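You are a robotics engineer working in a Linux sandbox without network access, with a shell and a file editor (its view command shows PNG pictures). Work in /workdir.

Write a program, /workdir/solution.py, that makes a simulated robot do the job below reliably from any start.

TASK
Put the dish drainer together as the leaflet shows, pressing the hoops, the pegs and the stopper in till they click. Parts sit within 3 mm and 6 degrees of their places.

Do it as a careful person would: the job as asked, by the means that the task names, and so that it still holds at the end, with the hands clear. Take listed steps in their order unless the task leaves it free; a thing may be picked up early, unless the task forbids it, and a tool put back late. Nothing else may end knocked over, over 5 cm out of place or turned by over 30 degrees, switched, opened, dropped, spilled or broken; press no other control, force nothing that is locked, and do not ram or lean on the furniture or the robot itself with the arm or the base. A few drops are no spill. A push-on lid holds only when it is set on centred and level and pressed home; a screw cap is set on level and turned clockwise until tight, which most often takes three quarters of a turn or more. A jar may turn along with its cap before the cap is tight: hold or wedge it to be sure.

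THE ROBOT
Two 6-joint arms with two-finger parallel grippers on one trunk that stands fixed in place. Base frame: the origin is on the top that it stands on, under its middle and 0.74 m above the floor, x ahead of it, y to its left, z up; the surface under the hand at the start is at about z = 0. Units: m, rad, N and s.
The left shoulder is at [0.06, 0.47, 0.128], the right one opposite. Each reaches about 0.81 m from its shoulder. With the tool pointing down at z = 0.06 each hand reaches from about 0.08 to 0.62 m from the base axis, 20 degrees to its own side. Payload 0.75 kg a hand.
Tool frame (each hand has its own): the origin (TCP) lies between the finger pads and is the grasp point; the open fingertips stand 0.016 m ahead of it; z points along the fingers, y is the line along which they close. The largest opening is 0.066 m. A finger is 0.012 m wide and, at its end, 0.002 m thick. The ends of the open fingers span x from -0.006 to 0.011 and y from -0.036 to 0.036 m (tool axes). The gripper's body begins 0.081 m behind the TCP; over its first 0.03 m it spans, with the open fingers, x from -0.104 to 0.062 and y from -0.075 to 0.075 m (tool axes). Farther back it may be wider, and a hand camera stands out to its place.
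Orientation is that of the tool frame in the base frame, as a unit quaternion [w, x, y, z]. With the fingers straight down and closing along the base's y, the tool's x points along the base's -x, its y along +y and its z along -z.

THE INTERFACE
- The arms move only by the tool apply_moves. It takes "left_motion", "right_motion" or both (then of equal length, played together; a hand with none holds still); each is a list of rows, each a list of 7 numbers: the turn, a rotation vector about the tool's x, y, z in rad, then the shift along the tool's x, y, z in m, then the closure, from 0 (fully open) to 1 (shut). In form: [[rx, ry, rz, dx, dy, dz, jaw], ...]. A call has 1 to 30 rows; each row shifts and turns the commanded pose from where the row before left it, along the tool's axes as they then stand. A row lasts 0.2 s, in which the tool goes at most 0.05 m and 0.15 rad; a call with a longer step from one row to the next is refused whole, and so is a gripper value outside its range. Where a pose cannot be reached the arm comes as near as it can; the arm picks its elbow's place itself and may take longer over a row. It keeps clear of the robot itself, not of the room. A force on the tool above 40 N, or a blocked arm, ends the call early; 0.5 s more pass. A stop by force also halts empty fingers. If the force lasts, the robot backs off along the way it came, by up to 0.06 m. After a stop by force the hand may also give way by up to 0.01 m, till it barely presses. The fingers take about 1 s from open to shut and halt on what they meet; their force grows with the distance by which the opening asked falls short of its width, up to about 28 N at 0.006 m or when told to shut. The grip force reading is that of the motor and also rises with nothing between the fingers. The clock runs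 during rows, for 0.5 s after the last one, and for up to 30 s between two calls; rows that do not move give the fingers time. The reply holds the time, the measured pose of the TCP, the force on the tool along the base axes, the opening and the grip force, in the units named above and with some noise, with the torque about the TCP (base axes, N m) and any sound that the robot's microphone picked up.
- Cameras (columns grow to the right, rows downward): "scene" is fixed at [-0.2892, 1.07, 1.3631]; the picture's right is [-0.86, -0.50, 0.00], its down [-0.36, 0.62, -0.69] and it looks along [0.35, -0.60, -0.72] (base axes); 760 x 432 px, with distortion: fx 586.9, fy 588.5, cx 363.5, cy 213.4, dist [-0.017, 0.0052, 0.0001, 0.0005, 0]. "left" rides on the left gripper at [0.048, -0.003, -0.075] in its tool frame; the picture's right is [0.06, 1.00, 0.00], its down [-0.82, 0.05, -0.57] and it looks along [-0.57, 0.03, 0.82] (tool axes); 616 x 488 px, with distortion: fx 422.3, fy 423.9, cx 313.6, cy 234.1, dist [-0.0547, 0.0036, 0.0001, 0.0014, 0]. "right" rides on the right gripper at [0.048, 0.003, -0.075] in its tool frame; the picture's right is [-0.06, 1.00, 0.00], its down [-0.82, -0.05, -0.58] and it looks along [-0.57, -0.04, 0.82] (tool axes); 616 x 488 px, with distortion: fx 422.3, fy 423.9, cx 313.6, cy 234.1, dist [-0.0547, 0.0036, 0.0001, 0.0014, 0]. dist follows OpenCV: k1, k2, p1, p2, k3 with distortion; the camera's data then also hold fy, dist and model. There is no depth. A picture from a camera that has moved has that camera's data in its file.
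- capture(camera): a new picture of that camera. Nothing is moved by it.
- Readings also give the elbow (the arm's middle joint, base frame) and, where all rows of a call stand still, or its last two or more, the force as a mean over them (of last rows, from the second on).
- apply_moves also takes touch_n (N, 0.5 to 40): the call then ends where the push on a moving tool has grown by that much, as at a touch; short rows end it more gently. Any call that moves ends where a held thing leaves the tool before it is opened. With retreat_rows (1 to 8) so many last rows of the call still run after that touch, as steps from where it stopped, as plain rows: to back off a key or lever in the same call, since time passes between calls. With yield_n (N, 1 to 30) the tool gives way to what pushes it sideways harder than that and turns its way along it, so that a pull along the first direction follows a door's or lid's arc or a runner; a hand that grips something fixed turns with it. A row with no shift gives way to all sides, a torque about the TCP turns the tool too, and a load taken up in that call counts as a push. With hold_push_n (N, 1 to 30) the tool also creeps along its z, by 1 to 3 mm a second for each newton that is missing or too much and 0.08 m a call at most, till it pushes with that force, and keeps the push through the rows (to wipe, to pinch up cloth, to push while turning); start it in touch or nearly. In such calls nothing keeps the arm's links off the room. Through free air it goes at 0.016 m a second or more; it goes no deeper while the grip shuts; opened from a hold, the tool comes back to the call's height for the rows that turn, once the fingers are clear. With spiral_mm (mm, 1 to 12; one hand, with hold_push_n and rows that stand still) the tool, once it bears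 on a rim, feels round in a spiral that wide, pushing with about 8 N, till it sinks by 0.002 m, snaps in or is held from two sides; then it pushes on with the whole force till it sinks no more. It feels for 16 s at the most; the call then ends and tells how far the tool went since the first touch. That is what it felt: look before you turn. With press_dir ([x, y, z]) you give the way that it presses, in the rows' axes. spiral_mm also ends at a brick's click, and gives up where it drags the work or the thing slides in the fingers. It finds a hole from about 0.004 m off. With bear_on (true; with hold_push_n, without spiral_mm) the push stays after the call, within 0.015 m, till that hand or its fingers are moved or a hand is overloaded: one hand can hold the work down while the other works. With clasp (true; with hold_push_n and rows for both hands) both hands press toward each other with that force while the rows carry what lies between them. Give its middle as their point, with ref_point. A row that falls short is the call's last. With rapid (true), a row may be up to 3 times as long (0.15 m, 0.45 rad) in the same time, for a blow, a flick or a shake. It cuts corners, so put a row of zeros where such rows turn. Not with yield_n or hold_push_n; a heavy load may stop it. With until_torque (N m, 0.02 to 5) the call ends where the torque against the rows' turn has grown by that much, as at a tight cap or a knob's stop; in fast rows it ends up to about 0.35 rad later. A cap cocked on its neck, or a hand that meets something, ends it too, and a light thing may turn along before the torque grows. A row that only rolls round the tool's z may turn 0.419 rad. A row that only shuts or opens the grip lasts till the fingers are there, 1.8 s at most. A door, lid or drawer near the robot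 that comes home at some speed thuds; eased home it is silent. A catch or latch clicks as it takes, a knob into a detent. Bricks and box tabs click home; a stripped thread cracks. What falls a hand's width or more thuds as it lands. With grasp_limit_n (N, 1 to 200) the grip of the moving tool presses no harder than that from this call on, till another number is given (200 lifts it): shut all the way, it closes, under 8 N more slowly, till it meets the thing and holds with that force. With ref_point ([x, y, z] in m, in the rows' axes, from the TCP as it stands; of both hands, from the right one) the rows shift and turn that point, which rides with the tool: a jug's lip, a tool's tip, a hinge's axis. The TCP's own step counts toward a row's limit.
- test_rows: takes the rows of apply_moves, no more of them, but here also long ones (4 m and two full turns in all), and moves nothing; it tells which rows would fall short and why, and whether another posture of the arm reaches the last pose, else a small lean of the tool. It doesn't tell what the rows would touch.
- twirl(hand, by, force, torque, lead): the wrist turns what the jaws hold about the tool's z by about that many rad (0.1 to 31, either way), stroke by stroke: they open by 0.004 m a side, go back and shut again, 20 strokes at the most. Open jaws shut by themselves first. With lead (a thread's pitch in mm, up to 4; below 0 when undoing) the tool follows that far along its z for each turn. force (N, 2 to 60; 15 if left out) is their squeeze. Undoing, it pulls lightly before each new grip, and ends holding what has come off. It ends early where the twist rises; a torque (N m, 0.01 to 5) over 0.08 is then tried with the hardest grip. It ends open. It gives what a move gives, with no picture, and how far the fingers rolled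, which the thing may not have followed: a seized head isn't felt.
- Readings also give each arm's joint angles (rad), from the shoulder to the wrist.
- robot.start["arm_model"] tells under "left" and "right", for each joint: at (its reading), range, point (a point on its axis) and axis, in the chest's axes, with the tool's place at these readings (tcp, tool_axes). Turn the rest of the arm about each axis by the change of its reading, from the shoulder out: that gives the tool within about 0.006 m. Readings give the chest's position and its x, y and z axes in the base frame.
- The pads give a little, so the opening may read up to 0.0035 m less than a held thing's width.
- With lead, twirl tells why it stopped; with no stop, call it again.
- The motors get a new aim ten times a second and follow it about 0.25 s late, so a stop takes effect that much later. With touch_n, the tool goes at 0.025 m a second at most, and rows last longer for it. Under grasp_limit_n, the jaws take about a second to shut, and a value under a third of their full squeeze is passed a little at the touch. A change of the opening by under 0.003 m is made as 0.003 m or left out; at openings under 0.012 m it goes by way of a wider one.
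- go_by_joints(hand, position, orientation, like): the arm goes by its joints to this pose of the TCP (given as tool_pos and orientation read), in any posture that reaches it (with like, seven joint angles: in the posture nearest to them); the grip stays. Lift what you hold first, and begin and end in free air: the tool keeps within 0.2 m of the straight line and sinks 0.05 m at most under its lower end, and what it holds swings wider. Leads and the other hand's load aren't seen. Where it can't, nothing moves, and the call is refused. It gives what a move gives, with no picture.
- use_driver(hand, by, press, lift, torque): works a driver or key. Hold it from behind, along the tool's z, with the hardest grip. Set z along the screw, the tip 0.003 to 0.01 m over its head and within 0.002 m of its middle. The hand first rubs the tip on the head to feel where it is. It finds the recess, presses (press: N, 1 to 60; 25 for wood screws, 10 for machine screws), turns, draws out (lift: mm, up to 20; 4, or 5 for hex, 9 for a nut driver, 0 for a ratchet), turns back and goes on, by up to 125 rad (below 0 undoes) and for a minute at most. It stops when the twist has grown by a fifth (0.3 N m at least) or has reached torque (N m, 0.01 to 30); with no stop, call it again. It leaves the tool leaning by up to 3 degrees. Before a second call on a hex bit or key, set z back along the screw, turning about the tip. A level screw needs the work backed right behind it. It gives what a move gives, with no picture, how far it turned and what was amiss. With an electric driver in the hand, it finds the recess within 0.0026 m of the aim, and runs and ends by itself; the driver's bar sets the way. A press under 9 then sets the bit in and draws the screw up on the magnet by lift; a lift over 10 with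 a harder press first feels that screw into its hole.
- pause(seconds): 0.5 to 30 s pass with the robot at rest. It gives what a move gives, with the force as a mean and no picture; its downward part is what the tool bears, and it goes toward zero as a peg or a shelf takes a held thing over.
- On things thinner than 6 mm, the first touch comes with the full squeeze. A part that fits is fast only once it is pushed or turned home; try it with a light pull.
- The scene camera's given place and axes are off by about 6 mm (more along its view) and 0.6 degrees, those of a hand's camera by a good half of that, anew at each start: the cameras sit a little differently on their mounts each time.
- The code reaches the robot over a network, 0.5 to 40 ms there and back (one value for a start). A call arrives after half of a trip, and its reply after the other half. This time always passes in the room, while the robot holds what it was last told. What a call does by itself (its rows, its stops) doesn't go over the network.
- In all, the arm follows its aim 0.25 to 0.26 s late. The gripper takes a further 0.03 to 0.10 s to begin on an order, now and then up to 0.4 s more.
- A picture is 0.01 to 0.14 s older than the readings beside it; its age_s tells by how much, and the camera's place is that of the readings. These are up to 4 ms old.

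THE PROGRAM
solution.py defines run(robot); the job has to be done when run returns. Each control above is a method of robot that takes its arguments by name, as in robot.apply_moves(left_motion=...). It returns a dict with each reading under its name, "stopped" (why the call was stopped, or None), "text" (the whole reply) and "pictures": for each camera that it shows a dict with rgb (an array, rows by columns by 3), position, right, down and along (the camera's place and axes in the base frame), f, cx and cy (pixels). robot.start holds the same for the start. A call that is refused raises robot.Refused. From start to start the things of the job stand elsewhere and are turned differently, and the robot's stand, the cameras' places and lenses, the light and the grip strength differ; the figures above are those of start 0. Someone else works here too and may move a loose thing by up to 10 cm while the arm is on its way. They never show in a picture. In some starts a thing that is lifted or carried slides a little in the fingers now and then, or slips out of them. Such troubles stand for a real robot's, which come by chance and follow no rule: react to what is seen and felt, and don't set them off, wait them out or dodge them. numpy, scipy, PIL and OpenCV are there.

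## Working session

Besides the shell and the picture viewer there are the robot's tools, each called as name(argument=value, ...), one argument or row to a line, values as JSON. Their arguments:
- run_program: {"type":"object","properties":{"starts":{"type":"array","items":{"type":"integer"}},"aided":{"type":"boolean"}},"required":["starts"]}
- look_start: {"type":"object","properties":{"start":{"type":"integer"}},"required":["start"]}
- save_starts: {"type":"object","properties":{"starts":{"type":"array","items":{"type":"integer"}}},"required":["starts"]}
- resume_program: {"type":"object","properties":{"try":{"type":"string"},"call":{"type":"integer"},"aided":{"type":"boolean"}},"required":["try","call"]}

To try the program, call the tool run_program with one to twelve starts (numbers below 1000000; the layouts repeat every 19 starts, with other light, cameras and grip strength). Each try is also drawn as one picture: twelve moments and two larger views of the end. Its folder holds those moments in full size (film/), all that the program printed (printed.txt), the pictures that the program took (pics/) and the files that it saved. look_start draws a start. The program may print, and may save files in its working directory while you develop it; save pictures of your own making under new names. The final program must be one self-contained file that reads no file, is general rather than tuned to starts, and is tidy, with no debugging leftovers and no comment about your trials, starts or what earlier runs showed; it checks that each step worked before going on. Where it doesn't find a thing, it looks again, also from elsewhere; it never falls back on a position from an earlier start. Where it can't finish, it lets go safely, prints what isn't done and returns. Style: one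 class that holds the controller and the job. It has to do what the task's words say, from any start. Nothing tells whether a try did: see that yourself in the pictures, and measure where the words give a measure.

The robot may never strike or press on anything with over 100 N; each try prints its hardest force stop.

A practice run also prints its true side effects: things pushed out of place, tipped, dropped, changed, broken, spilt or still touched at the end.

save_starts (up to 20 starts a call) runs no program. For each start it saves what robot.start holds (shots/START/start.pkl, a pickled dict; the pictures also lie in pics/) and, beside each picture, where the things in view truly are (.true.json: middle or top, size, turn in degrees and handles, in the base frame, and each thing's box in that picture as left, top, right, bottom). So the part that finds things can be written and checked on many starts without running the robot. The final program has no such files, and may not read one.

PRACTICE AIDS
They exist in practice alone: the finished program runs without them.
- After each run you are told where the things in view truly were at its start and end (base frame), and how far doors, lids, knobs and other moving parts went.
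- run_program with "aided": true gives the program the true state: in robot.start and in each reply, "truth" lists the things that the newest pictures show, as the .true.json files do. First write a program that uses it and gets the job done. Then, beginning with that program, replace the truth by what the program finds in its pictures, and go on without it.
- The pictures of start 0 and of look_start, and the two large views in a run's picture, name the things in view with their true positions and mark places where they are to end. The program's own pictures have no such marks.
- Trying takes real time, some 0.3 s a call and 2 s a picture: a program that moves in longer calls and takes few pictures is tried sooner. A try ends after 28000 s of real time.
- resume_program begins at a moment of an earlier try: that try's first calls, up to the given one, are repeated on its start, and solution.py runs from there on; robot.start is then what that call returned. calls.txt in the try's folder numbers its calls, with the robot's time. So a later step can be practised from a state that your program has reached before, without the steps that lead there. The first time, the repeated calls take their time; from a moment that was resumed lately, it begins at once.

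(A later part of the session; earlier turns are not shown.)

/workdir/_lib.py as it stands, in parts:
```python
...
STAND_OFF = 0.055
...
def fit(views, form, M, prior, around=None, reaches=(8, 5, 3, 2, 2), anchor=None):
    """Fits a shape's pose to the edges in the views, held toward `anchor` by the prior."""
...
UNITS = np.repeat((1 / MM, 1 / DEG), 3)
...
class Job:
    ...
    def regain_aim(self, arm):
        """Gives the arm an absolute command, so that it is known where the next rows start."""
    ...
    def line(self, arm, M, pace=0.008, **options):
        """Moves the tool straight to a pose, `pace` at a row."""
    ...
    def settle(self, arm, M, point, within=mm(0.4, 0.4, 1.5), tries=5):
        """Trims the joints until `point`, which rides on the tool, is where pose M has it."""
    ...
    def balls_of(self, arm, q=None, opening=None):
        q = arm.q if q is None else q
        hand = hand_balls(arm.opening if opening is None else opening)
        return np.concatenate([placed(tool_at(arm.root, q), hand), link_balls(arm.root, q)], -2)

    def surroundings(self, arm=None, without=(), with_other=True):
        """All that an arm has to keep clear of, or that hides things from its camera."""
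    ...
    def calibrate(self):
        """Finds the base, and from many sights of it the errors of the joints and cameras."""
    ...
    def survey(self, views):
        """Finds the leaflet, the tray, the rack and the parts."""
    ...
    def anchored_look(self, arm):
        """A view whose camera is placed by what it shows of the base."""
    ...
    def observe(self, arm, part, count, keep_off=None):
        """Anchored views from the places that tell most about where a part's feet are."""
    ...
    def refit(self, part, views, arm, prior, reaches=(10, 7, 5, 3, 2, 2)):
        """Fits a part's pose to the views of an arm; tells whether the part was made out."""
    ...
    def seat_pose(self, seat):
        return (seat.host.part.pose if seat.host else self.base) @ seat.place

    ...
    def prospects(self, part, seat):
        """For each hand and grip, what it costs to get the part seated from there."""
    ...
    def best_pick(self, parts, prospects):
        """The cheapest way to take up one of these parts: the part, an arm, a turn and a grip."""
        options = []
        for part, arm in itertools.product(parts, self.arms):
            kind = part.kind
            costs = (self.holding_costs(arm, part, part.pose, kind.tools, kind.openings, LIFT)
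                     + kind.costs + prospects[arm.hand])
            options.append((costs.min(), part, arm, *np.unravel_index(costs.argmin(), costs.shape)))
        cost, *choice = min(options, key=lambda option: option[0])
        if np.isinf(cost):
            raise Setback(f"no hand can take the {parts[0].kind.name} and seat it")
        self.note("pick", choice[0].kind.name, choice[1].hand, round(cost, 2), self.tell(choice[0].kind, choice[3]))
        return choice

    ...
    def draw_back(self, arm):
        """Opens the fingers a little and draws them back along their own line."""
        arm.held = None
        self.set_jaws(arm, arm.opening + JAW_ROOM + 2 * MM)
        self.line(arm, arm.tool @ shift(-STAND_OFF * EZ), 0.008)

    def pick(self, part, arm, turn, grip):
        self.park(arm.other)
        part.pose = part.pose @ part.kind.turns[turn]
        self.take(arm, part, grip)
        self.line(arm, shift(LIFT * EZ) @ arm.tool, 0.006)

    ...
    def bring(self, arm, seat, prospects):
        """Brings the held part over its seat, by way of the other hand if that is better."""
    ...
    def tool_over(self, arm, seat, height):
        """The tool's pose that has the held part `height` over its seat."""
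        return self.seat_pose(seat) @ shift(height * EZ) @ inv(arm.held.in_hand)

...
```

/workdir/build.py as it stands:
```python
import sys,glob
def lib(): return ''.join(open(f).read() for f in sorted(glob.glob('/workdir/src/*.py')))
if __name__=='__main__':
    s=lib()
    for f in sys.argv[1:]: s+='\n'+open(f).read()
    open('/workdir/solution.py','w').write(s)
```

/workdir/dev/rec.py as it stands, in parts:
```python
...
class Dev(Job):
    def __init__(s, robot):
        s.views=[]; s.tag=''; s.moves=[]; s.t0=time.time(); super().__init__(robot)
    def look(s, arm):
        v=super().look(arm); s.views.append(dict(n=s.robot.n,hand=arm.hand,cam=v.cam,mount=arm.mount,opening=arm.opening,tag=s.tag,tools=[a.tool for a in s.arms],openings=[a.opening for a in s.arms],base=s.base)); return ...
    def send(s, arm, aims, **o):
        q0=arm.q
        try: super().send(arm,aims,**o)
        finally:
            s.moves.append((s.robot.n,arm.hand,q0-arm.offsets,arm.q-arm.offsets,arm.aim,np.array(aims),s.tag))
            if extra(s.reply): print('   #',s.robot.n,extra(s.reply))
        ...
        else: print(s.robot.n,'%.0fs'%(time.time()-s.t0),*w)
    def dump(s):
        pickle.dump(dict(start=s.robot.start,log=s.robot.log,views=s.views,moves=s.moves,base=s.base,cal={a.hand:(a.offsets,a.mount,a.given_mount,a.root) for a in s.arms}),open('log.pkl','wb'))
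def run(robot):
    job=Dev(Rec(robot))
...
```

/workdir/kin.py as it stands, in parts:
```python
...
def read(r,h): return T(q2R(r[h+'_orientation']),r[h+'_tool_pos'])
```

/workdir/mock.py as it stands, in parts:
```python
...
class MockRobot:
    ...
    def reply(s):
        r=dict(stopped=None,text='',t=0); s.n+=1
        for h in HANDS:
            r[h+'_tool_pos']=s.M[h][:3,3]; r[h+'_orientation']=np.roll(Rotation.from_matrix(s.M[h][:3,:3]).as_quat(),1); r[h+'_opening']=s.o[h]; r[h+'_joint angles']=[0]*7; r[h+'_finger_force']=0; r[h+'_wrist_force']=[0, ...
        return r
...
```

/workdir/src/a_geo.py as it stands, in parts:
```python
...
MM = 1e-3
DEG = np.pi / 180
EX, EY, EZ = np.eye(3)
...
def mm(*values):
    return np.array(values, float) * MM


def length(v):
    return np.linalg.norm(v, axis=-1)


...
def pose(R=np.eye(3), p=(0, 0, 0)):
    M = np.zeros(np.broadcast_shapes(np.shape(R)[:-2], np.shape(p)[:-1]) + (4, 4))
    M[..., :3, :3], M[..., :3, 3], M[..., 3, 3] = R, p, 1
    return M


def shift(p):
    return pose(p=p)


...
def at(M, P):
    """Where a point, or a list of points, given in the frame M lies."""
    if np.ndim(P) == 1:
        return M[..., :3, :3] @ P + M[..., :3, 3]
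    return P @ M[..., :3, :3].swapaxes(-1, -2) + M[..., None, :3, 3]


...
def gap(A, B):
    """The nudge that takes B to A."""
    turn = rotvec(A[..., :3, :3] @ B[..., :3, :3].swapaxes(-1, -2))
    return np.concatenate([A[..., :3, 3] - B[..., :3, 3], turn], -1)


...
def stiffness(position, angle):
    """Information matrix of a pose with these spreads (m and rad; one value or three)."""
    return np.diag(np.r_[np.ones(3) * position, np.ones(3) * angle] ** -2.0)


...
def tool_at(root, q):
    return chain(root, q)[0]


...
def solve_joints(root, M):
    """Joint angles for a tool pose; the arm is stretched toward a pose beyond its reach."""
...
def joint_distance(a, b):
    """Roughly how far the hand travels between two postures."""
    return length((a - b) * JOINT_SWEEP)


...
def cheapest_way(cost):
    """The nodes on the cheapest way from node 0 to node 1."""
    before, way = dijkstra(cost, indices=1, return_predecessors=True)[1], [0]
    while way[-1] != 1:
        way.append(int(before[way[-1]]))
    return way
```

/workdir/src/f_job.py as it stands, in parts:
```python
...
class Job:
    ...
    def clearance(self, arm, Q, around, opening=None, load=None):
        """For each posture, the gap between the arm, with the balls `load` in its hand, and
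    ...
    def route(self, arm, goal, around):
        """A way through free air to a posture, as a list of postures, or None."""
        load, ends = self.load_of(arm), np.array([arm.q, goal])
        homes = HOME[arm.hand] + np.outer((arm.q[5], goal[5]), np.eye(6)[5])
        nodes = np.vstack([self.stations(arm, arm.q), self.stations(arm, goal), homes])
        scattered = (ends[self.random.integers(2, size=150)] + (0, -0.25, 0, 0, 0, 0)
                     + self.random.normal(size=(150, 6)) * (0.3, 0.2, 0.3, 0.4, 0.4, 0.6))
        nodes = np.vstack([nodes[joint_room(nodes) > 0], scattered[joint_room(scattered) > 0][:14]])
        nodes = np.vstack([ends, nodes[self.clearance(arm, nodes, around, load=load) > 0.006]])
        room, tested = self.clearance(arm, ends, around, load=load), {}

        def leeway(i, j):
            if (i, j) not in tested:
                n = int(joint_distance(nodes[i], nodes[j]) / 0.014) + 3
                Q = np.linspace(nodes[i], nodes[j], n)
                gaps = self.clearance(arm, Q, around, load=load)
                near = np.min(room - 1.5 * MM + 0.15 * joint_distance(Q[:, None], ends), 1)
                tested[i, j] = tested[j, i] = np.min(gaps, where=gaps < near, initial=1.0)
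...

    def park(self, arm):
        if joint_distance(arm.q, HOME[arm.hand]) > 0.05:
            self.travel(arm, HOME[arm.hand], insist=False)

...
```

```bash
cd /workdir && python3 - <<'E'
s=open('src/f_job.py').read()
a=s.index('        room, tested = self.clearance(arm, ends'); b=s.index('    def park(')
s=s[:a]+'''        room = self.clearance(arm, ends, around, load=load)
        cost = joint_distance(nodes[:, None], nodes) + 0.02
        tested = np.zeros(cost.shape, bool)
        while True:
            way = cheapest_way(cost)
            if cost[way[:-1], way[1:]].max() > 100:
                return None
            legs = [leg for leg in zip(way, way[1:]) if not tested[leg]]
            if not legs:
                return nodes[way]
            i, j = legs[0]
            Q = np.linspace(nodes[i], nodes[j], int(cost[i, j] / 0.012) + 2)
            gaps = self.clearance(arm, Q, around, load=load)
            near = np.min(room - 1.5 * MM + 0.15 * joint_distance(Q[:, None], ends), 1)
            least = np.min(gaps, where=gaps < near, initial=1.0)
            cost[i, j] += np.interp(least, mm(3, 4, 8, 14, 24), (1000, 2, 0.6, 0.2, 0))
            cost[j, i], tested[i, j], tested[j, i] = cost[i, j], True, True

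'''+s[b:]
open('src/f_job.py','w').write(s)
E
export OMP_NUM_THREADS=1; (timeout 570 python3 t7.py 0 1 2 3 4 5 6 7 8 9 > o1.txt 2>&1 &  timeout 570 python3 t7.py 10 11 12 13 14 15 16 17 18 > o2.txt 2>&1; wait); cat o1.txt o2.txt | sed 's/no hand can take the/no/; s/ and seat it//'
```

```text
0 yaw -94 27s 224 stop r 2.5 t120 >l t30 | peg l 0.6 t45 | peg l 0.7 t45 | peg r 0.6 t45 | peg r 0.3 t30 | low  l 0.1 t0 | low  l 0.3 t0 | low  l 0.4 t0 | low  l 0.9 t0 | tall l 0.1 t0 | tall l 0.3 t0 | tall l 0.3 t0 | hold r 0.0 t0 | hold r 0.1 t0 | divi r 0.3 t15 | divi r 0.2 t0
1 yaw 175 16s 228 stop r 2.5 t105 >l t0 | peg r 0.0 t0 | peg r 0.0 t0 | peg r 0.0 t0 | peg r 0.0 t0 | low  l 0.1 t0 | low  l 0.3 t0 | low  l 0.3 t0 | low  l 0.9 t0 | tall l 0.2 t15 | tall l 0.3 t0 | tall l 0.3 t0 | hold r 0.0 t0 | hold r 0.1 t15 | divi r 0.3 t0 | divi r 1.8 t60 >l t15
2 yaw 12 20s 233 stop r 2.3 t105 >l t0 | peg r 0.1 t15 | peg r 0.3 t30 | peg r 0.3 t30 | peg r 0.6 t45 | low  l 0.1 t0 | low  l 0.4 t0 | low  l 0.5 t15 | low  l 0.9 t0 | tall l 0.1 t0 | tall l 0.3 t0 | tall l 0.3 t0 | hold r 0.9 t45 | hold r 0.3 t30 | divi r 1.8 t60 >l t15 | divi r 0.9 t45
3 yaw -86 16s 212 !!no stopper | peg l 1.0 t45 | peg r 0.6 t45 | peg r 0.3 t30 | peg r 0.1 t15 | low  l 0.1 t0 | low  l 0.3 t0 | low  l 0.4 t0 | low  l 2.2 t60 >r t15 | tall l 0.1 t0 | tall l 0.3 t0 | tall l 0.3 t0 | hold r 0.0 t0 | hold r 0.1 t0 | divi r 0.2 t0 | divi r 0.2 t0
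4 yaw -93 17s 221 stop r 3.1 t90 >l t30 | peg l 0.6 t45 | peg l 0.7 t45 | peg r 0.5 t30 | peg r 0.3 t30 | low  l 0.1 t0 | low  l 0.3 t0 | low  l 0.3 t0 | low  l 0.9 t0 | tall l 0.1 t0 | tall l 0.3 t0 | tall l 0.3 t0 | hold r 0.0 t0 | hold r 0.1 t0 | divi r 0.3 t0 | divi r 0.2 t0
5 yaw -91 14s 224 stop r 2.7 t90 >l t30 | peg l 0.6 t45 | peg l 0.7 t45 | peg r 0.6 t45 | peg r 0.3 t30 | low  l 0.1 t0 | low  l 0.3 t0 | low  l 0.4 t0 | low  l 0.9 t0 | tall l 0.1 t0 | tall l 0.3 t0 | tall l 0.3 t0 | hold r 0.0 t0 | hold r 0.1 t0 | divi r 0.3 t15 | divi r 0.2 t0
6 yaw 83 18s 268 stop r 2.4 t90 >l t0 | peg r 0.0 t0 | peg r 0.0 t0 | peg r 0.1 t15 | peg r 0.3 t30 | low  l 0.1 t0 | low  l 0.4 t0 | low  l 0.4 t15 | low  l 0.9 t0 | tall l 0.6 t30 | tall l 0.6 t15 | tall l 0.4 t15 | hold r 2.4 t30 >l t45 | hold r 2.5 t30 >l t45 | divi r 1.7 t60 >l t15 | divi r 1.8 t60 >l t15
7 yaw -25 17s 212 !!no stopper | peg r 0.6 t45 | peg r 0.6 t30 | peg r 0.5 t30 | peg r 0.5 t30 | low  l 0.1 t0 | low  l 0.3 t0 | low  l 0.4 t0 | low  l 1.1 t0 | tall l 0.1 t0 | tall l 0.3 t0 | tall l 0.3 t0 | hold r 0.2 t15 | hold r 0.0 t0 | divi r 1.8 t45 >l t30 | divi r 0.3 t15
8 yaw -86 16s 226 stop r 2.5 t150 >l t30 | peg l 0.6 t45 | peg l 0.7 t45 | peg r 0.6 t45 | peg r 0.3 t30 | low  l 0.1 t0 | low  l 0.3 t0 | low  l 0.4 t0 | low  l 0.9 t0 | tall l 0.1 t0 | tall l 0.3 t0 | tall l 0.3 t0 | hold r 0.0 t0 | hold r 0.0 t0 | divi r 0.3 t15 | divi r 0.2 t0
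9 yaw -91 18s 227 stop r 2.6 t105 >l t30 | peg l 0.8 t45 | peg r 1.1 t45 | peg r 0.6 t30 | peg r 0.3 t30 | low  l 0.1 t0 | low  l 0.3 t0 | low  l 0.4 t0 | low  l 1.0 t0 | tall l 0.1 t0 | tall l 0.3 t0 | tall l 0.3 t0 | hold r 0.0 t0 | hold r 0.1 t0 | divi r 0.3 t15 | divi r 0.2 t0
10 yaw 84 38s 257 stop r 2.0 t105 >l t0 | peg r 0.0 t0 | peg r 0.0 t0 | peg r 0.1 t15 | peg r 0.3 t30 | low  l 0.2 t15 | low  l 0.4 t15 | low  l 0.3 t0 | low  l 0.9 t0 | tall l 1.4 t60 | tall l 1.3 t45 | tall l 0.7 t30 | hold r 1.7 t60 >l t15 | hold r 2.0 t45 >l t30 | divi r 1.4 t60 | divi r 2.0 t60 >l t15
11 yaw -95 15s 222 stop r 2.5 t105 >l t30 | peg l 0.6 t45 | peg l 0.7 t45 | peg r 0.6 t45 | peg r 0.3 t30 | low  l 0.1 t0 | low  l 0.3 t0 | low  l 0.3 t0 | low  l 0.9 t0 | tall l 0.1 t0 | tall l 0.3 t0 | tall l 0.3 t0 | hold r 0.0 t0 | hold r 0.0 t0 | divi r 0.3 t15 | divi r 0.2 t0
12 yaw -4 18s 212 !!no stopper | peg r 0.3 t30 | peg r 0.3 t30 | peg r 0.6 t30 | peg r 0.6 t45 | low  l 0.1 t0 | low  l 0.3 t0 | low  l 0.4 t0 | low  l 1.0 t0 | tall l 0.1 t0 | tall l 0.3 t0 | tall l 0.3 t0 | hold r 0.7 t30 | hold r 0.1 t15 | divi r 1.8 t60 >l t15 | divi r 0.7 t30
13 yaw -89 20s 226 stop r 3.1 t120 >l t45 | peg l 0.6 t45 | peg l 0.7 t45 | peg r 0.6 t45 | peg r 0.3 t30 | low  l 0.1 t0 | low  l 0.3 t0 | low  l 0.4 t0 | low  l 2.0 t60 | tall l 0.1 t0 | tall l 0.3 t0 | tall l 0.3 t0 | hold r 0.0 t0 | hold r 0.1 t0 | divi r 0.3 t15 | divi r 0.2 t0
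14 yaw -91 16s 226 stop r 2.8 t105 >l t30 | peg l 0.6 t45 | peg l 0.7 t45 | peg r 0.6 t45 | peg r 0.3 t30 | low  l 0.1 t0 | low  l 0.3 t0 | low  l 0.4 t0 | low  l 0.9 t0 | tall l 0.1 t0 | tall l 0.3 t0 | tall l 0.3 t0 | hold r 0.0 t0 | hold r 0.1 t0 | divi r 0.3 t15 | divi r 0.2 t0
15 yaw -93 17s 211 !!no stopper | peg r 0.7 t45 | peg r 0.3 t30 | peg r 0.1 t15 | peg r 0.1 t15 | low  l 0.1 t0 | low  l 0.3 t0 | low  l 0.4 t0 | low  l 2.3 t60 >r t15 | tall l 0.1 t0 | tall l 0.3 t0 | tall l 0.3 t0 | hold r 0.0 t0 | hold r 0.2 t0 | divi r 0.2 t0 | divi r 0.3 t0
16 yaw -19 18s 214 !!no stopper | peg r 0.6 t45 | peg r 0.6 t30 | peg r 0.6 t30 | peg r 0.6 t45 | low  l 0.1 t0 | low  l 0.3 t0 | low  l 0.4 t0 | low  l 1.0 t0 | tall l 0.1 t0 | tall l 0.3 t0 | tall l 0.3 t0 | hold r 0.4 t30 | hold r 0.1 t0 | divi r 1.8 t45 >l t30 | divi r 0.5 t30
17 yaw -87 16s 224 stop r 2.8 t120 >l t30 | peg l 0.6 t45 | peg l 0.7 t45 | peg r 0.6 t45 | peg r 0.3 t30 | low  l 0.1 t0 | low  l 0.3 t0 | low  l 0.3 t0 | low  l 1.0 t0 | tall l 0.1 t0 | tall l 0.3 t0 | tall l 0.3 t0 | hold r 0.0 t0 | hold r 0.0 t0 | divi r 0.3 t15 | divi r 0.2 t0
18 yaw -171 17s 217 stop r 2.5 t105 >l t15 | peg r 0.1 t15 | peg r 0.0 t0 | peg r 0.0 t0 | peg r 0.0 t0 | low  l 0.1 t0 | low  l 0.4 t0 | low  l 0.4 t15 | low  l 0.9 t0 | tall l 0.2 t15 | tall l 0.3 t0 | tall l 0.3 t0 | hold r 0.0 t0 | hold r 0.0 t0 | divi r 0.2 t0 | divi r 0.5 t0
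```

```bash
cd /workdir && cat > dev/e2.py <<'E'
def seat_it(job,arm,seat):
    part=arm.held; kind=part.kind; job.tag='hover '+kind.name
    T=job.tool_over(arm,seat,0); keep=job.balls_of(arm,solve_joints(arm.root,np.array([T,T@shift(-EZ*STAND_OFF)]))).reshape(-1,4)
    views=job.observe(arm.other,part,3,keep)
    for v in views: print('   single',end=' '); f=fit([v],kind.form,part.pose,stiffness(3*MM,3*DEG),job.surroundings(arm.other,[part]),(10,7,5,3,2,2)); print(f.hits,round(f.share,2),gap(f.pose,part.pose)*UNITS)
    job.refit(part,views,arm.other,stiffness(3*MM,3*DEG)); job.look(arm)
    foot=at(part.in_hand,kind.feet.mean(0))
    err=lambda: gap(part.pose@shift(kind.feet.mean(0)),job.seat_pose(seat)@shift(kind.feet.mean(0)))*UNITS
    for h in (9,6,3):
        job.line(arm,job.tool_over(arm,seat,seat.depth+h*MM),0.003); print('  down',err())
    job.settle(arm,job.tool_over(arm,seat,seat.depth+3*MM),foot); print('  settled',err())
    job.tag='over '+kind.name; job.anchored_look(arm.other)
    for h in np.r_[seat.depth-np.array([0,3,6])*MM,np.arange(seat.depth-10*MM,0.004,-0.015)]:
        job.line(arm,job.tool_over(arm,seat,h),0.003); print('  in %.0f'%(h/MM),err(),np.array(job.reply[arm.hand+'_wrist_force']))
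    job.tag='press '+kind.name; A=tool_at(arm.root,arm.aim+arm.offsets); more=None; f0=job.reply[arm.hand+'_wrist_force'][2]
    for i in range(1,25):
        q=solve_joints(arm.root,shift(-EZ*0.0025*i)@A)-arm.offsets; job.send(arm,[q,q,q]); F=np.array(job.reply[arm.hand+'_wrist_force'])
        print('  press %.1f'%(i*2.5),err(),F,(arm.aim+arm.offsets-arm.q)*1e3,'%.1f'%(arm.opening/MM))
        if 'click' in job.reply['text'] and more is None: more=2
        if more is not None:
            more-=1
            if more<0: break
        if length(F)>(31 if seat.clicks else 14): break
    job.anchored_look(arm.other)
    q=arm.q-arm.offsets-arm.lag.mean(0); job.send(arm,np.linspace(arm.aim,q,4)[1:]); job.draw_back(arm)
    part.seat=seat; seat.part=part; job.tag='seated '+kind.name
    job.refit(part,job.observe(arm.other,part,2),arm.other,stiffness(3*MM,3*DEG)); print('  RESULT',err())
def exp(job):
    for arm in job.arms: job.regain_aim(arm)
    job.survey(job.calibrate())
    S=job.steps
    for seat in (S[2][0],S[1][3],S[0][0],S[4][0],S[5][0],S[3][2]):
        free=[p for p in job.parts if p.kind is seat.kind and p.seat is None]
        try:
            job.tag='pick '+seat.kind.name
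            pr=job.prospects(free[0],seat); part,arm,turn,grip=job.best_pick(free,pr); job.pick(part,arm,turn,grip); job.look(arm); arm=job.bring(arm,seat,pr)
            seat_it(job,arm,seat)
        except Setback as e:
            print('SETBACK',e)
            if 'no hand' not in str(e): break
E
sed -i 's/            print(.cal.,s.robot.n/            if w[2]>=9: print("cal",s.robot.n/' dev/rec.py
python3 - <<'E'
s=open('/workdir/dev/rec.py').read()
s=s.replace("base=s.base)); return v","base=s.base,parts=[(p.kind.name,p.pose) for p in s.parts],held=[a.held and (a.held.kind.name,a.held.pose) for a in s.arms],qs=[a.q for a in s.arms],v=Record(cam=v.cam))); s.live.append(v); return v").replace("s.views=[];","s.views=[]; s.live=[];")
s=s.replace("    def dump(s):\n","    def dump(s):\n        for d,v in zip(s.views,s.live): d['anchored']=v.cam; d.pop('v')\n")
s=s.replace("views=s.views,","views=s.views,fixtures={k:m for k,(f,m) in s.fixtures.items()},")
open('/workdir/dev/rec.py','w').write(s)
E
python3 build.py dev/rec.py dev/e2.py && python3 -c "import solution"
```

```text
(no output)
```

run_program(
  starts=[0,1],
  aided=true,
)

```text
start 0: the program ran to its end; ended at 532 s after 283 calls; force stops 1, the hardest at 40 N; side effects: dd wall0 is still touched; picture: runs/005_start0/film.png
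truly, at the start (base frame, m): drainer base middle [0.387, 0.067, 0.018], turned -94.0 degrees; cutlery holder middle [0.324, -0.41, 0.054], turned 9.0 degrees; cutlery divider middle [0.343, -0.31, 0.066], turned -90.0 degrees; cutlery holder middle [0.445, -0.321, 0.057], turned 139.0 degrees; cutlery divider middle [0.273, -0.31, 0.066], turned -90.0 degrees; tall plate hoop middle [0.492, 0.39, 0.07], turned -8.0 degrees; tall plate hoop middle [0.448, 0.397, 0.07], turned -8.0 degrees; tall plate hoop middle [0.403, 0.403, 0.07], turned -8.0 degrees; low plate hoop middle [0.359, 0.409, 0.05], turned -8.0 degrees; low plate hoop middle [0.314, 0.415, 0.05], turned -8.0 degrees; low plate hoop middle [0.269, 0.422, 0.05], turned -8.0 degrees; low plate hoop middle [0.225, 0.428, 0.05], turned -8.0 degrees; glass peg middle [0.263, -0.187, 0.062], turned -90.0 degrees; glass peg middle [0.318, -0.187, 0.062], turned -90.0 degrees; glass peg middle [0.373, -0.187, 0.062], turned -90.0 degrees; glass peg middle [0.428, -0.187, 0.062], turned -90.0 degrees
truly, at the end (base frame, m): drainer base middle [0.387, 0.067, 0.018], turned -94.0 degrees; cutlery holder middle [0.324, -0.41, 0.054], turned 9.0 degrees; cutlery divider middle [0.391, -0.063, 0.157], turned 85.0 degrees; cutlery holder middle [0.389, -0.065, 0.056], turned -94.0 degrees; cutlery divider middle [0.273, -0.31, 0.066], turned -90.0 degrees; tall plate hoop middle [0.492, 0.39, 0.07], turned -8.0 degrees; tall plate hoop middle [0.448, 0.397, 0.07], turned -8.0 degrees; tall plate hoop middle [0.403, 0.403, 0.07], turned -8.0 degrees; low plate hoop middle [0.359, 0.409, 0.05], turned -8.0 degrees; low plate hoop middle [0.34, 0.116, 0.062], turned 86.0 degrees; low plate hoop middle [0.269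, 0.422, 0.05], turned -8.0 degrees; low plate hoop middle [0.225, 0.428, 0.05], turned -8.0 degrees; glass peg middle [0.468, 0.009, 0.073], turned -8.0 degrees; glass peg middle [0.318, -0.187, 0.062], turned -90.0 degrees; glass peg middle [0.373, -0.187, 0.062], turned -90.0 degrees; glass peg middle [0.428, -0.187, 0.062], turned -90.0 degrees
3 20.15 -0.   -0.01 -0.33] [10.3 12.4  1.7]
  in 6 [-1.06 -1.04  3.73 -0.13 -0.02 -0.11] [2.4 3.9 2.9]
  press 2.5 [-0.95 -1.89  1.01 -0.24 -0.02 -0.02] [ 0.8 -0.2  2.4] [ 2.49 -8.85  2.47  6.72 -4.37 -3.34] 53.0
  press 5.0 [-0.49 -1.06 -0.08 -0.14 -0.14 -0.03] [3.  2.3 5.2] [ 1.94 -8.63  6.82  7.2  -6.18 -4.21] 53.0
  press 7.5 [-0.02 -0.62 -0.18 -0.03 -0.26  0.08] [ 4.5  3.9 12.5] [ 1.87 -6.31 10.86  7.68 -9.7  -2.54] 53.0
  press 10.0 [ 0.04 -0.58 -0.37  0.08 -0.38  0.18] [ 4.4  4.6 16.2] [  1.67  -1.71  10.53   8.18 -11.14  -1.07] 53.0
237 545s anchor 58 0.77 [-0.25 -0.01  0.19 -0.13  0.17 -0.08]
242 554s anchor 158 0.61 [-0.12  0.12  0.29 -0.03 -0.21 -0.05]
245 560s anchor 68 0.76 [ 0.99  0.51  0.45 -0.17 -0.01  0.03]
245 560s refit holder 68 0.67 [-0.57 -0.25 -0.33 -0.38  0.33 -0.48]
  RESULT [-0.7  -1.05 -0.8  -0.3  -0.05 -0.29]
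245 560s pick divider right 0.28 w8 at [ 0.15  0.   52.22] tilt 15
250 572s refit divider 16 0.67 [-0.21  0.12  0.42 -0.05  0.3  -0.28]
256 577s at grip [ 0.83 -0.32 -0.29  0.05 -0.01 -0.11]
257 578s shut 0.007 0.008 28.1 [ 1.1  -0.75 -0.94 -0.21 -0.23 -0.  ]
263 592s anchor 43 0.9 [ 0.36 -0.71  0.66 -0.02  0.01  0.05]
265 597s anchor 58 0.79 [ 0.38 -0.52  0.51 -0.01  0.22  0.09]
267 602s anchor 46 0.66 [ 0.2  -0.23  0.56 -0.28  0.03  0.1 ]
   single 44 0.8 [-1.22  0.37  1.41 -0.08 -0.1   0.55]
   single 48 0.89 [-0.67  0.43  1.37 -0.6  -0.12  0.05]
   single 40 0.95 [-0.82 -0.02  1.06  0.12 -0.04  0.42]
267 603s refit divider 132 0.87 [-0.84 -0.2   0.92 -0.19 -0.13  0.25]
  down [-0.19  0.45 97.34 -0.3   0.11  0.08]
  down [-0.99 -0.77 93.74 -0.53  0.38 -0.07]
  down [-0.84  0.82 92.89  0.11  0.17  0.02]
  settled [ 0.01  2.39 98.3   0.42 -0.2   0.25]
277 613s anchor 48 0.69 [ 0.27 -0.19  0.61 -0.28  0.04  0.08]
  in 92 [ 0.48  1.6  94.58  0.26 -0.17  0.06] [ 9.4 10.6  4.1]
  in 89 [ 0.79  1.39 92.87  0.25 -0.33  0.02] [7.2 8.4 4.5]
  in 86 [ 0.81  3.32 92.84  0.81 -0.43 -0.02] [ 7.1  6.8 14.1]
  in 82 [ 1.35  4.64 92.7   1.36 -0.87 -0.04] [ 3.1  3.4 17.3]
  in 67 [ 4.47  5.34 91.72  2.72 -1.81 -0.35] [ 5.6  4.5 33.8]
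   # 283 ['stops so far: 1, the hardest at 40 N', 'stopped in row 11 (right hand): the force on the tool passed its limit at 40 N (the readings are from after the stop); the commanded pose is now the measured one']
SETBACK the right arm was stopped: stopped in row 11 (right hand): the force on the tool passed its limit at 40 N (the readings are from after the stop); the commanded pose is now the measured one

start 1: the program ran to its end; ended at 394 s after 200 calls; force stops 0; side effects: none; picture: runs/005_start1/film.png
truly, at the start (base frame, m): drainer base middle [0.271, 0.025, 0.018], turned 175.0 degrees; cutlery holder middle [0.443, -0.321, 0.057], turned -129.0 degrees; cutlery divider middle [0.296, -0.375, 0.066], turned -89.0 degrees; cutlery holder middle [0.467, -0.41, 0.057], turned 98.0 degrees; cutlery divider middle [0.226, -0.376, 0.066], turned -89.0 degrees; tall plate hoop middle [0.449, 0.324, 0.07], turned 4.0 degrees; tall plate hoop middle [0.404, 0.321, 0.07], turned 4.0 degrees; tall plate hoop middle [0.359, 0.317, 0.07], turned 4.0 degrees; low plate hoop middle [0.315, 0.314, 0.05], turned 4.0 degrees; low plate hoop middle [0.27, 0.31, 0.05], turned 4.0 degrees; low plate hoop middle [0.225, 0.307, 0.05], turned 4.0 degrees; low plate hoop middle [0.18, 0.304, 0.05], turned 4.0 degrees; glass peg middle [0.213, -0.254, 0.062], turned -89.0 degrees; glass peg middle [0.268, -0.252, 0.062], turned -89.0 degrees; glass peg middle [0.323, -0.251, 0.062], turned -89.0 degrees; glass peg middle [0.378, -0.25, 0.062], turned -89.0 degrees
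truly, at the end (base frame, m): drainer base middle [0.271, 0.025, 0.018], turned 175.0 degrees; cutlery holder middle [0.443, -0.321, 0.057], turned -129.0 degrees; cutlery divider middle [0.296, -0.375, 0.066], turned -89.0 degrees; cutlery holder middle [0.467, -0.41, 0.057], turned 98.0 degrees; cutlery divider middle [0.226, -0.376, 0.066], turned -89.0 degrees; tall plate hoop middle [0.449, 0.324, 0.07], turned 4.0 degrees; tall plate hoop middle [0.404, 0.321, 0.07], turned 4.0 degrees; tall plate hoop middle [0.359, 0.317, 0.07], turned 4.0 degrees; low plate hoop middle [-0.004, 0.22, 0.005], turned -20.0 degrees; low plate hoop middle [0.225, 0.307, 0.05], turned 4.0 degrees; low plate hoop middle [0.18, 0.304, 0.05], turned 4.0 degrees; glass peg middle [0.213, -0.254, 0.062], turned -89.0 degrees; glass peg middle [0.268, -0.252, 0.062], turned -89.0 degrees; glass peg middle [0.211, -0.055, 0.073], turned -29.0 degrees; glass peg middle [0.378, -0.25, 0.062], turned -89.0 degrees; drain stopper middle [0.304, -0.306, 0.021], turned 146.0 degrees
92 -0.31 -0.03] [ 1.5  1.5 20.3] [-0.29 13.62  7.69  2.09 -6.66 -0.1 ] 11.5
  press 20.0 [ 1.71  3.14 -0.24  1.02 -0.51  0.02] [ 0.2  1.5 22.2] [-1.54 16.97 10.22  4.97 -9.65 -1.23] 11.5
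  press 22.5 [ 1.86  3.55 -0.64  1.33 -0.62  0.03] [ 0.9  1.6 24.3] [-1.49 23.09  8.12  4.85 -8.01 -1.01] 11.5
  press 25.0 [ 2.03  4.27 -1.84  1.59 -0.62  0.04] [ 0.3  0.3 24.7] [-0.69 26.12  7.95  3.25 -6.66  0.42] 11.5
  press 27.5 [ 2.08  4.47 -3.13  1.64 -0.72  0.05] [-0.6 -2.1 25.2] [-1.67 28.25  8.87  4.69 -8.26 -0.87] 11.5
  press 30.0 [ 2.54  5.19 -4.93  1.89 -0.72  0.06] [ 0.6 -0.3 25.3] [-0.23 30.42  7.92  3.05 -5.28  1.25] 11.5
  press 32.5 [ 2.6   5.65 -5.63  2.05 -0.77  0.06] [ 0.9 -0.2 24.6] [-0.42 33.69  9.15  2.97 -6.95  1.19] 11.5
  press 35.0 [ 3.07  5.91 -6.32  2.2  -0.82  0.07] [-1.5 -2.3 25.8] [ 0.4  37.16 10.08  2.86 -8.54  2.17] 11.5
  press 37.5 [ 3.32  6.21 -7.31  2.25 -0.92  0.08] [-1.1 -3.8 24.9] [ -0.24  39.23  12.16   4.32 -11.24   1.17] 11.5
  press 40.0 [ 3.64  7.12 -9.3   2.56 -1.02  0.09] [-0.6 -2.6 25.4] [-0.15 42.23  9.17  4.15 -5.6   1.51] 11.5
  press 42.5 [  3.7    7.48 -10.19   2.71  -1.07   0.1 ] [-0.6 -4.3 26.7] [-0.27 45.75  9.32  4.07 -6.44  1.55] 11.5
  press 45.0 [  4.26   7.9  -12.6    2.71  -1.07   0.06] [-0.6 -3.6 26.6] [ 0.63 44.38 11.78  4.   -7.58  1.76] 11.5
  press 47.5 [  4.41   8.47 -14.59   2.87  -1.12  -0.04] [-0.7 -2.7 26.2] [ 0.56 46.09 10.83  3.92 -5.49  0.06] 11.5
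  press 50.0 [  4.61   8.8  -16.7    2.82  -1.01  -0.03] [-0.7 -3.6 27.4] [ 1.68 44.43 14.85  2.32 -9.3   1.86] 11.5
  press 52.5 [  4.98   9.16 -19.27   3.08  -1.26  -0.01] [ 0.4 -1.2 26.4] [ 0.45 48.52  8.03  5.24 -0.85 -0.17] 11.5
  press 55.0 [  5.44   9.48 -21.57   3.07  -1.26  -0.01] [-0.1 -1.5 27.3] [ 1.23 47.72  9.98  5.14 -2.01  0.77] 11.5
  press 57.5 [  5.43   9.32 -24.39   3.02  -1.15   0.01] [-0.9 -1.7 26.3] [ 2.33 46.96 10.13  3.5  -2.86  2.63] 11.3
  press 60.0 [  6.04   9.94 -27.39   3.08  -1.25   0.17] [ 1.1 -0.2 26.1] [ 2.34 45.63 10.4   4.85 -0.36  4.97] 11.5
188 463s anchor 203 0.75 [ 0.53  0.17 -0.19 -0.08 -0.09  0.11]
194 475s anchor 63 0.72 [-0.17 -0.21 -0.36 -0.24 -0.06  0.01]
196 478s anchor 150 0.79 [-0.07 -0.24  0.12  0.02 -0.08  0.02]
196 478s refit peg 13 0.21 [-1.73  1.7   1.54 -0.57  0.19 -0.  ]
  RESULT [  5.48   9.65 -27.5    3.02  -1.15   0.27]
196 485s pick stopper right 2.1 w28 at [ 5.22  0.   -8.85] tilt 105
200 498s refit stopper 12 0.27 [-3.73 -0.05 -0.31 -0.28  0.28  0.84]
SETBACK the stopper is not where it was
```

```bash
cd /workdir && grep -v "anchor\|found" runs/005_start0/printed.txt | cut -c1-150 | head -150
```

```text
cal 22 left 9 off [ 0.01  0.09  0.62 -0.34  3.51  2.43] mount [ 1.23  1.16 -2.22] [-0.25 -0.05  0.03] root [-0.  -0.   2.3] base [372.38  66.29] -93.8
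cal 43 right 9 off [ 0.01  0.19 -0.12  2.63 -0.78 -2.  ] mount [ 0.5  -0.2   0.45] [-0.24 -0.26 -0.03] root [-1.71 -1.65  0.97] base [380.2   72.77] -
43 117s leaflet 151 0.94375 [0.54 0.07 0.  ]
55 148s board rack 507 0.6926229508196722
68 180s board tray 357 0.6918604651162791
69 190s loose holder 299 0.8846153846153846
69 195s loose holder 247 0.894927536231884
69 197s loose stopper 223 0.9612068965517241
69 198s pick low hoop left 0.12 w12 at [ 0.   1.5 37. ] tilt 0
72 210s refit low hoop 22 0.85 [-0.3  -0.06  0.44 -0.16  0.23  0.37]
76 214s at grip [-0.11  0.17 -0.16  0.1   0.22  0.01]
77 215s shut 0.011 0.012 27.9 [-0.11  0.17 -0.36  0.1   0.22  0.01]
   single 62 0.89 [-0.02  0.13 -0.96  1.27  0.51  0.3 ]
   single 51 0.98 [-0.81  0.04 -0.31  1.03  0.34  0.08]
   single 65 0.82 [-0.46 -0.34 -0.58  0.88  0.25  0.38]
87 253s refit low hoop 173 0.86 [-0.09  0.16 -0.76  1.03  0.35  0.06]
  down [-1.02  0.21 18.48  0.7   0.59 -0.02]
  down [-1.36  0.41 15.45  0.47  0.59 -0.02]
  down [-0.98  0.36 14.42  0.13  0.24  0.33]
  settled [-0.82 -0.38 16.75 -0.1   0.13  0.1 ]
  in 14 [-1.66  0.18 11.55  0.12  0.36 -0.25] [ 0.9 -0.3  3.6]
  in 11 [-1.57  0.18 11.45  0.12  0.37 -0.25] [ 0.8 -1.2  3.9]
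  in 8 [ 0.22  0.64  5.93  0.24  0.02 -0.23] [ 0.2 -2.3  3.6]
  press 2.5 [-0.09  1.07  3.54  0.24  0.01 -0.23] [ 1.1 -2.9  2.1] [-1.36  1.06 -2.57 -0.23 -5.4  -5.56] 11.0
  press 5.0 [ 0.47  0.63  1.9   0.13 -0.1  -0.22] [ 1.  -1.5  6.6] [-1.54  2.25 -1.42 -0.59 -4.94 -5.57] 11.0
  press 7.5 [ 0.85 -0.11  2.05  0.02 -0.22 -0.22] [ 1.2 -1.9 11.5] [-0.95  4.95  3.71 -1.05 -9.96 -4.74] 11.0
  press 10.0 [ 1.15 -1.71  1.59 -0.21 -0.34 -0.22] [ 3.4 -5.  15.7] [  0.22   6.47   8.46  -0.22 -11.85  -3.79] 11.0
  press 12.5 [ 1.99 -3.27  1.19 -0.56 -0.57 -0.22] [ 3.5 -4.3 15.9] [  0.54   9.66  10.77   0.34 -10.06  -3.64] 11.0
  press 15.0 [ 2.24 -4.43  1.09 -0.89 -0.8  -0.1 ] [ 1.5 -6.1 19.7] [ 1.46 15.3  10.32  0.69 -8.05 -0.8 ] 11.0
  press 17.5 [ 2.24 -4.98  0.28 -1.01 -0.8  -0.1 ] [ 1.  -3.8 19.5] [  1.43  17.31  13.1    2.02 -11.27  -1.26] 11.0
  press 20.0 [ 2.5  -5.42 -0.66 -1.12 -0.92 -0.22] [-0.3 -2.8 19.5] [  1.73  20.05  14.3    1.71 -12.43  -2.79] 11.0
  press 22.5 [ 2.5  -4.92 -3.93 -1.01 -0.92 -0.21] [ 1.4 -2.8 18. ] [  1.85  19.35  12.78   0.32 -11.77  -2.12] 9.2
  press 25.0 [ 2.79 -5.28 -4.94 -1.12 -0.92 -0.1 ] [-0.2 -2.7 21.5] [  1.05  21.19  15.13   1.63 -14.39  -1.36] 9.0
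  press 27.5 [ 3.12 -5.76 -6.71 -1.35 -1.15 -0.21] [ 1.  -3.2 20.1] [ 1.56 25.27 11.21  0.93 -8.94 -2.58] 8.5
  press 30.0 [ 3.49 -6.09 -8.04 -1.46 -1.27 -0.09] [-0.3 -2.8 21.2] [ 1.66 27.78 11.38  0.37 -8.8  -0.21] 8.5
  press 32.5 [ 3.58 -6.09 -8.44 -1.46 -1.27 -0.09] [-0.7 -1.7 23.2] [  1.45  30.36  14.86   0.36 -14.87  -0.33] 8.5
  press 35.0 [ 4.4  -6.79 -9.3  -1.69 -1.49 -0.2 ] [-2.1  0.  25.5] [  1.32  34.09  14.65  -0.27 -12.8   -2.17] 8.3
  press 37.5 [  4.56  -7.02 -11.03  -1.81  -1.61  -0.31] [-0.6 -1.1 23.6] [  1.53  36.85  13.    -0.55 -11.11  -3.81] 8.0
  press 40.0 [  4.76  -7.01 -11.93  -1.8   -1.61  -0.2 ] [-1.6  0.7 23.6] [  1.2   38.81  15.7   -0.7  -15.76  -2.  ] 7.7
  press 42.5 [  5.52  -6.78 -16.41  -1.81  -1.6   -0.31] [-1.4 -0.3 22.8] [ -0.62  35.9   13.17  -0.26 -10.35  -6.  ] 6.7
  press 45.0 [  5.61  -6.74 -17.32  -1.8   -1.72  -0.19] [-1.9  0.1 23.7] [  0.32  39.2   13.67  -2.4  -12.9   -2.09] 6.5
  press 47.5 [  5.91  -7.   -21.11  -1.8   -1.73  -0.18] [-1.5  0.2 23.8] [ 0.16 36.77 12.89 -2.39 -9.69 -2.21] 5.7
  press 50.0 [  6.3   -7.08 -21.72  -1.81  -1.85  -0.18] [-1.5  1.6 24.4] [  0.62  39.77  14.92  -4.31 -13.36  -0.87] 5.5
  press 52.5 [  6.77  -7.05 -25.91  -1.81  -1.84  -0.29] [-1.4  0.3 23.4] [-0.38 37.16 12.99 -4.03 -8.82 -3.95] 4.7
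  press 55.0 [  7.05  -7.29 -26.44  -1.92  -1.96  -0.18] [-2.7  1.2 24.2] [ -0.23  41.37  13.34  -4.65 -10.57  -1.44] 4.7
  press 57.5 [  7.25  -7.57 -28.23  -1.92  -1.96  -0.17] [-2.5  1.6 24.6] [ -0.21  41.67  15.47  -4.7  -12.99  -1.32] 4.3
  press 60.0 [  7.72  -7.41 -31.93  -1.92  -2.08  -0.17] [-0.4 -0.4 24. ] [-0.2  40.96 12.19 -6.58 -7.77 -0.38] 3.5
134 342s refit low hoop 11 0.15 [ 1.41  0.45 -1.82  0.56  0.11 -0.2 ]
  RESULT [  8.07  -7.01 -31.14  -2.04  -2.07  -0.17]
134 348s pick peg right 0.29 w13 at [-1.3   0.   40.75] tilt 30
138 359s refit peg 34 0.94 [ 0.15  0.21  0.47  0.02  0.28 -0.  ]
142 363s at grip [-0.15 -0.21  0.19  0.13  0.1   0.02]
143 365s shut 0.0115 0.013000000000000001 28.1 [ 0.06 -0.31  0.09  0.22  0.09  0.19]
   single 33 0.72 [ 0.47  1.4   0.11  0.08 -0.13  0.  ]
   single 26 0.87 [-0.24 -0.    0.37 -0.07 -0.42  0.  ]
   single 31 0.97 [-0.31 -0.04  0.22 -0.22 -0.68  0.  ]
153 394s refit peg 91 0.83 [ 0.01 -0.28 -0.17  0.16 -0.11  0.  ]
  down [-0.29 -0.99 21.37 -0.07  0.1  -0.12]
  down [-1.13 -1.77 15.27 -0.48  0.44 -0.08]
  down [-0.38 -0.75 11.9  -0.24  0.22  0.29]
  settled [-0.44 -0.89 15.17 -0.31  0.39 -0.17]
  in 14 [ 0.47 -0.43 15.46 -0.05 -0.02 -0.08] [11.8 13.5  2.2]
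  in 11 [ 1.11 -0.09  8.33 -0.11 -0.19 -0.12] [3.4 2.7 3.1]
  in 8 [ 0.41  0.12  7.    0.16  0.03 -0.06] [10.8 14.2  1.3]
  press 2.5 [ 0.48  0.17  6.59  0.2  -0.07 -0.08] [10.7 13.6  1. ] [  0.15 -46.91  -4.38   4.54  -2.37  -4.63] 11.8
  press 5.0 [ 0.72  0.58  5.3   0.35 -0.13 -0.08] [ 9.9 12.7  1.4] [  0.38 -45.94  -2.92   3.64  -2.16  -4.39] 11.8
  press 7.5 [ 0.53  0.46  4.    0.35 -0.13 -0.09] [10.5 12.4  1.3] [  0.21 -44.98  -0.64   3.83  -5.43  -4.74] 11.8
  press 10.0 [ 0.39  0.    1.89  0.4  -0.26 -0.09] [11.1 13.1  2. ] [ -0.04 -40.8   -7.54   5.44  -0.57  -5.48] 11.8
  press 12.5 [ 0.44  0.37  1.91  0.5  -0.22 -0.07] [10.6 12.5  3.4] [  0.51 -40.25  -0.37   2.84  -7.29  -3.75] 11.8
  press 15.0 [ 0.53  0.57  1.91  0.5  -0.22 -0.06] [8.9 9.  1.7] [  0.42 -40.32   8.14   2.67 -15.74  -3.48] 11.8
  press 17.5 [ 1.17  1.23  1.83  0.89 -0.57 -0.05] [ 8.2 10.6  4.7] [  0.35 -33.13   0.29   3.42  -5.98  -3.82] 11.8
  press 20.0 [ 1.77  1.55  1.62  0.98 -0.8  -0.04] [ 8.2 11.2  5. ] [ -0.19 -30.67   2.23   6.    -6.56  -4.75] 11.8
  press 22.5 [ 1.93  2.24  1.66  1.23 -0.82 -0.02] [8.8 9.8 5.7] [  0.57 -28.3    5.33   2.43  -8.38  -2.66] 11.8
  press 25.0 [ 2.67  3.23  1.67  1.43 -1.01  0.02] [7.6 9.8 7.3] [  0.38 -27.21  10.14   2.57  -9.49  -2.19] 11.8
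  press 27.5 [ 3.16  3.71  1.69  1.62 -1.18  0.01] [7.2 9.1 6.7] [  0.43 -24.16  11.62   2.81  -9.72  -2.41] 11.8
  press 30.0 [ 3.87  4.35  1.61  1.85 -1.47  0.02] [9.2 9.4 8.3] [  0.1  -19.96   9.92   4.49  -5.76  -3.05] 11.8
  press 32.5 [ 4.05  4.58  1.63  2.01 -1.56  0.07] [6.6 9.  9.6] [  0.49 -16.39  10.92   3.11  -7.16  -1.4 ] 11.8
  press 35.0 [ 4.43  4.54  1.53  2.05 -1.66  0.05] [4.  4.7 8.8] [  0.58 -14.03  14.17   4.19 -11.08  -1.73] 11.8
  press 37.5 [ 5.65  6.11  1.38  2.44 -2.01  0.07] [ 8.2  9.3 11.3] [  0.32 -11.48  14.15   4.92  -4.54  -2.03] 11.8
  press 40.0 [ 6.2   6.78  1.3   2.62 -2.09  0.02] [ 8.   8.9 11.2] [  0.62 -10.14  18.72   4.17  -7.12  -2.52] 11.8
  press 42.5 [ 6.65  7.04  1.33  2.87 -2.34 -0.11] [ 8.3  8.  13. ] [ 0.22 -4.13 14.17  6.97 -2.54 -6.57] 11.8
  press 45.0 [ 6.82  7.19  1.23  2.91 -2.44 -0.13] [ 7.3  8.  13.7] [-0.22 -1.68 17.25  8.46 -6.46 -7.65] 11.8
   # 185 ['heard: snap']
  press 47.5 [ 5.95  6.07  0.63  2.91 -2.44 -0.15] [ 3.9  4.6 15.5] [-0.22  5.74 10.46  8.74 -7.11 -8.08] 11.8
  press 50.0 [ 6.13  6.3   0.66  3.07 -2.53 -0.1 ] [ 2.   2.7 16.1] [ 0.17  9.65 10.87  7.32 -8.23 -6.37] 11.8
  press 52.5 [ 6.23  6.5   0.66  3.07 -2.53 -0.1 ] [-3.  -1.6 16.8] [  0.08  10.72  17.44   7.1  -15.86  -6.08] 11.8
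  press 55.0 [ 6.2   6.64  0.55  3.1  -2.52 -0.2 ] [-2.2 -2.8 18.9] [ -0.25  12.45  22.4    7.86 -22.45  -8.46] 11.8
  press 57.5 [ 6.67  7.05  0.49  3.32 -2.78 -0.23] [-1.2 -0.7 18.5] [ -0.69  17.85  18.7   10.04 -18.26 -10.4 ] 11.8
  press 60.0 [ 6.76  7.49  0.44  3.41 -2.94  0.16] [-4.5 -4.8 18.9] [ -0.26  21.53  19.23   6.08 -19.13  -0.87] 11.8
198 467s refit peg 64 0.7 [-3.25 -3.13  0.9  -3.36  2.68 -0.01]
  RESULT [-0.11 -0.1   0.84 -0.26 -0.    0.01]
SETBACK no hand can take the stopper and seat it
198 474s pick holder right 0.03 w54 at [ 0.  -1.5 28. ] tilt 0
203 486s refit holder 45 0.75 [ 0.01 -0.39  0.77 -0.62 -0.04 -0.01]
209 491s at grip [ 0.29 -1.23  0.24 -0.02 -0.14  0.17]
210 493s shut 0.053 0.054 28.8 [ 0.27 -1.03 -0.38 -0.17 -0.07  0.02]
   single 23 0.64 [ 0.13  0.02  0.79 -0.97 -1.04 -0.52]
   single 10 1.0 [-0.36  0.19  0.24 -0.2  -0.36 -0.01]
   single 29 0.69 [ 0.62  0.1  -0.21 -0.5  -0.34 -0.17]
220 525s refit holder 65 0.72 [-0.31  1.1   0.22 -0.22 -0.29  0.25]
  down [ 1.56  0.47 36.31 -0.33  0.13 -0.05]
  down [ 1.12 -0.09 35.32 -0.22  0.    0.04]
  down [ 0.86  0.46 33.47  0.12 -0.01 -0.22]
  settled [-0.31  0.13 33.96  0.11 -0.12 -0.11]
  in 31 [-0.94 -1.07 24.11 -0.66  0.6  -0.13] [-1.5 -1.9  1.5]
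  in 28 [-0.23 -1.04 24.6  -0.55  0.36 -0.14] [10.5 12.7  1.6]
  in 25 [-0.33 -0.49 23.84 -0.21  0.22  0.29] [10.5 12.3  0.7]
  in 21 [ 0.2  -0.83 20.15 -0.   -0.01 -0.33] [10.3 12.4  1.7]
  in 6 [-1.06 -1.04  3.73 -0.13 -0.02 -0.11] [2.4 3.9 2.9]
  press 2.5 [-0.95 -1.89  1.01 -0.24 -0.02 -0.02] [ 0.8 -0.2  2.4] [ 2.49 -8.85  2.47  6.72 -4.37 -3.34] 53.0
  press 5.0 [-0.49 -1.06 -0.08 -0.14 -0.14 -0.03] [3.  2.3 5.2] [ 1.94 -8.63  6.82  7.2  -6.18 -4.21] 53.0
  press 7.5 [-0.02 -0.62 -0.18 -0.03 -0.26  0.08] [ 4.5  3.9 12.5] [ 1.87 -6.31 10.86  7.68 -9.7  -2.54] 53.0
  press 10.0 [ 0.04 -0.58 -0.37  0.08 -0.38  0.18] [ 4.4  4.6 16.2] [  1.67  -1.71  10.53   8.18 -11.14  -1.07] 53.0
245 560s refit holder 68 0.67 [-0.57 -0.25 -0.33 -0.38  0.33 -0.48]
  RESULT [-0.7  -1.05 -0.8  -0.3  -0.05 -0.29]
245 560s pick divider right 0.28 w8 at [ 0.15  0.   52.22] tilt 15
250 572s refit divider 16 0.67 [-0.21  0.12  0.42 -0.05  0.3  -0.28]
256 577s at grip [ 0.83 -0.32 -0.29  0.05 -0.01 -0.11]
257 578s shut 0.007 0.008 28.1 [ 1.1  -0.75 -0.94 -0.21 -0.23 -0.  ]
   single 44 0.8 [-1.22  0.37  1.41 -0.08 -0.1   0.55]
   single 48 0.89 [-0.67  0.43  1.37 -0.6  -0.12  0.05]
   single 40 0.95 [-0.82 -0.02  1.06  0.12 -0.04  0.42]
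267 603s refit divider 132 0.87 [-0.84 -0.2   0.92 -0.19 -0.13  0.25]
  down [-0.19  0.45 97.34 -0.3   0.11  0.08]
  down [-0.99 -0.77 93.74 -0.53  0.38 -0.07]
  down [-0.84  0.82 92.89  0.11  0.17  0.02]
  settled [ 0.01  2.39 98.3   0.42 -0.2   0.25]
  in 92 [ 0.48  1.6  94.58  0.26 -0.17  0.06] [ 9.4 10.6  4.1]
  in 89 [ 0.79  1.39 92.87  0.25 -0.33  0.02] [7.2 8.4 4.5]
  in 86 [ 0.81  3.32 92.84  0.81 -0.43 -0.02] [ 7.1  6.8 14.1]
  in 82 [ 1.35  4.64 92.7   1.36 -0.87 -0.04] [ 3.1  3.4 17.3]
  in 67 [ 4.47  5.34 91.72  2.72 -1.81 -0.35] [ 5.6  4.5 33.8]
   # 283 ['stops so far: 1, the hardest at 40 N', 'stopped in row 11 (right hand): the force on the tool passed its limit at 40 N (the readings are fr
SETBACK the right arm was stopped: stopped in row 11 (right hand): the force on the tool passed its limit at 40 N (the readings are from after the sto
```

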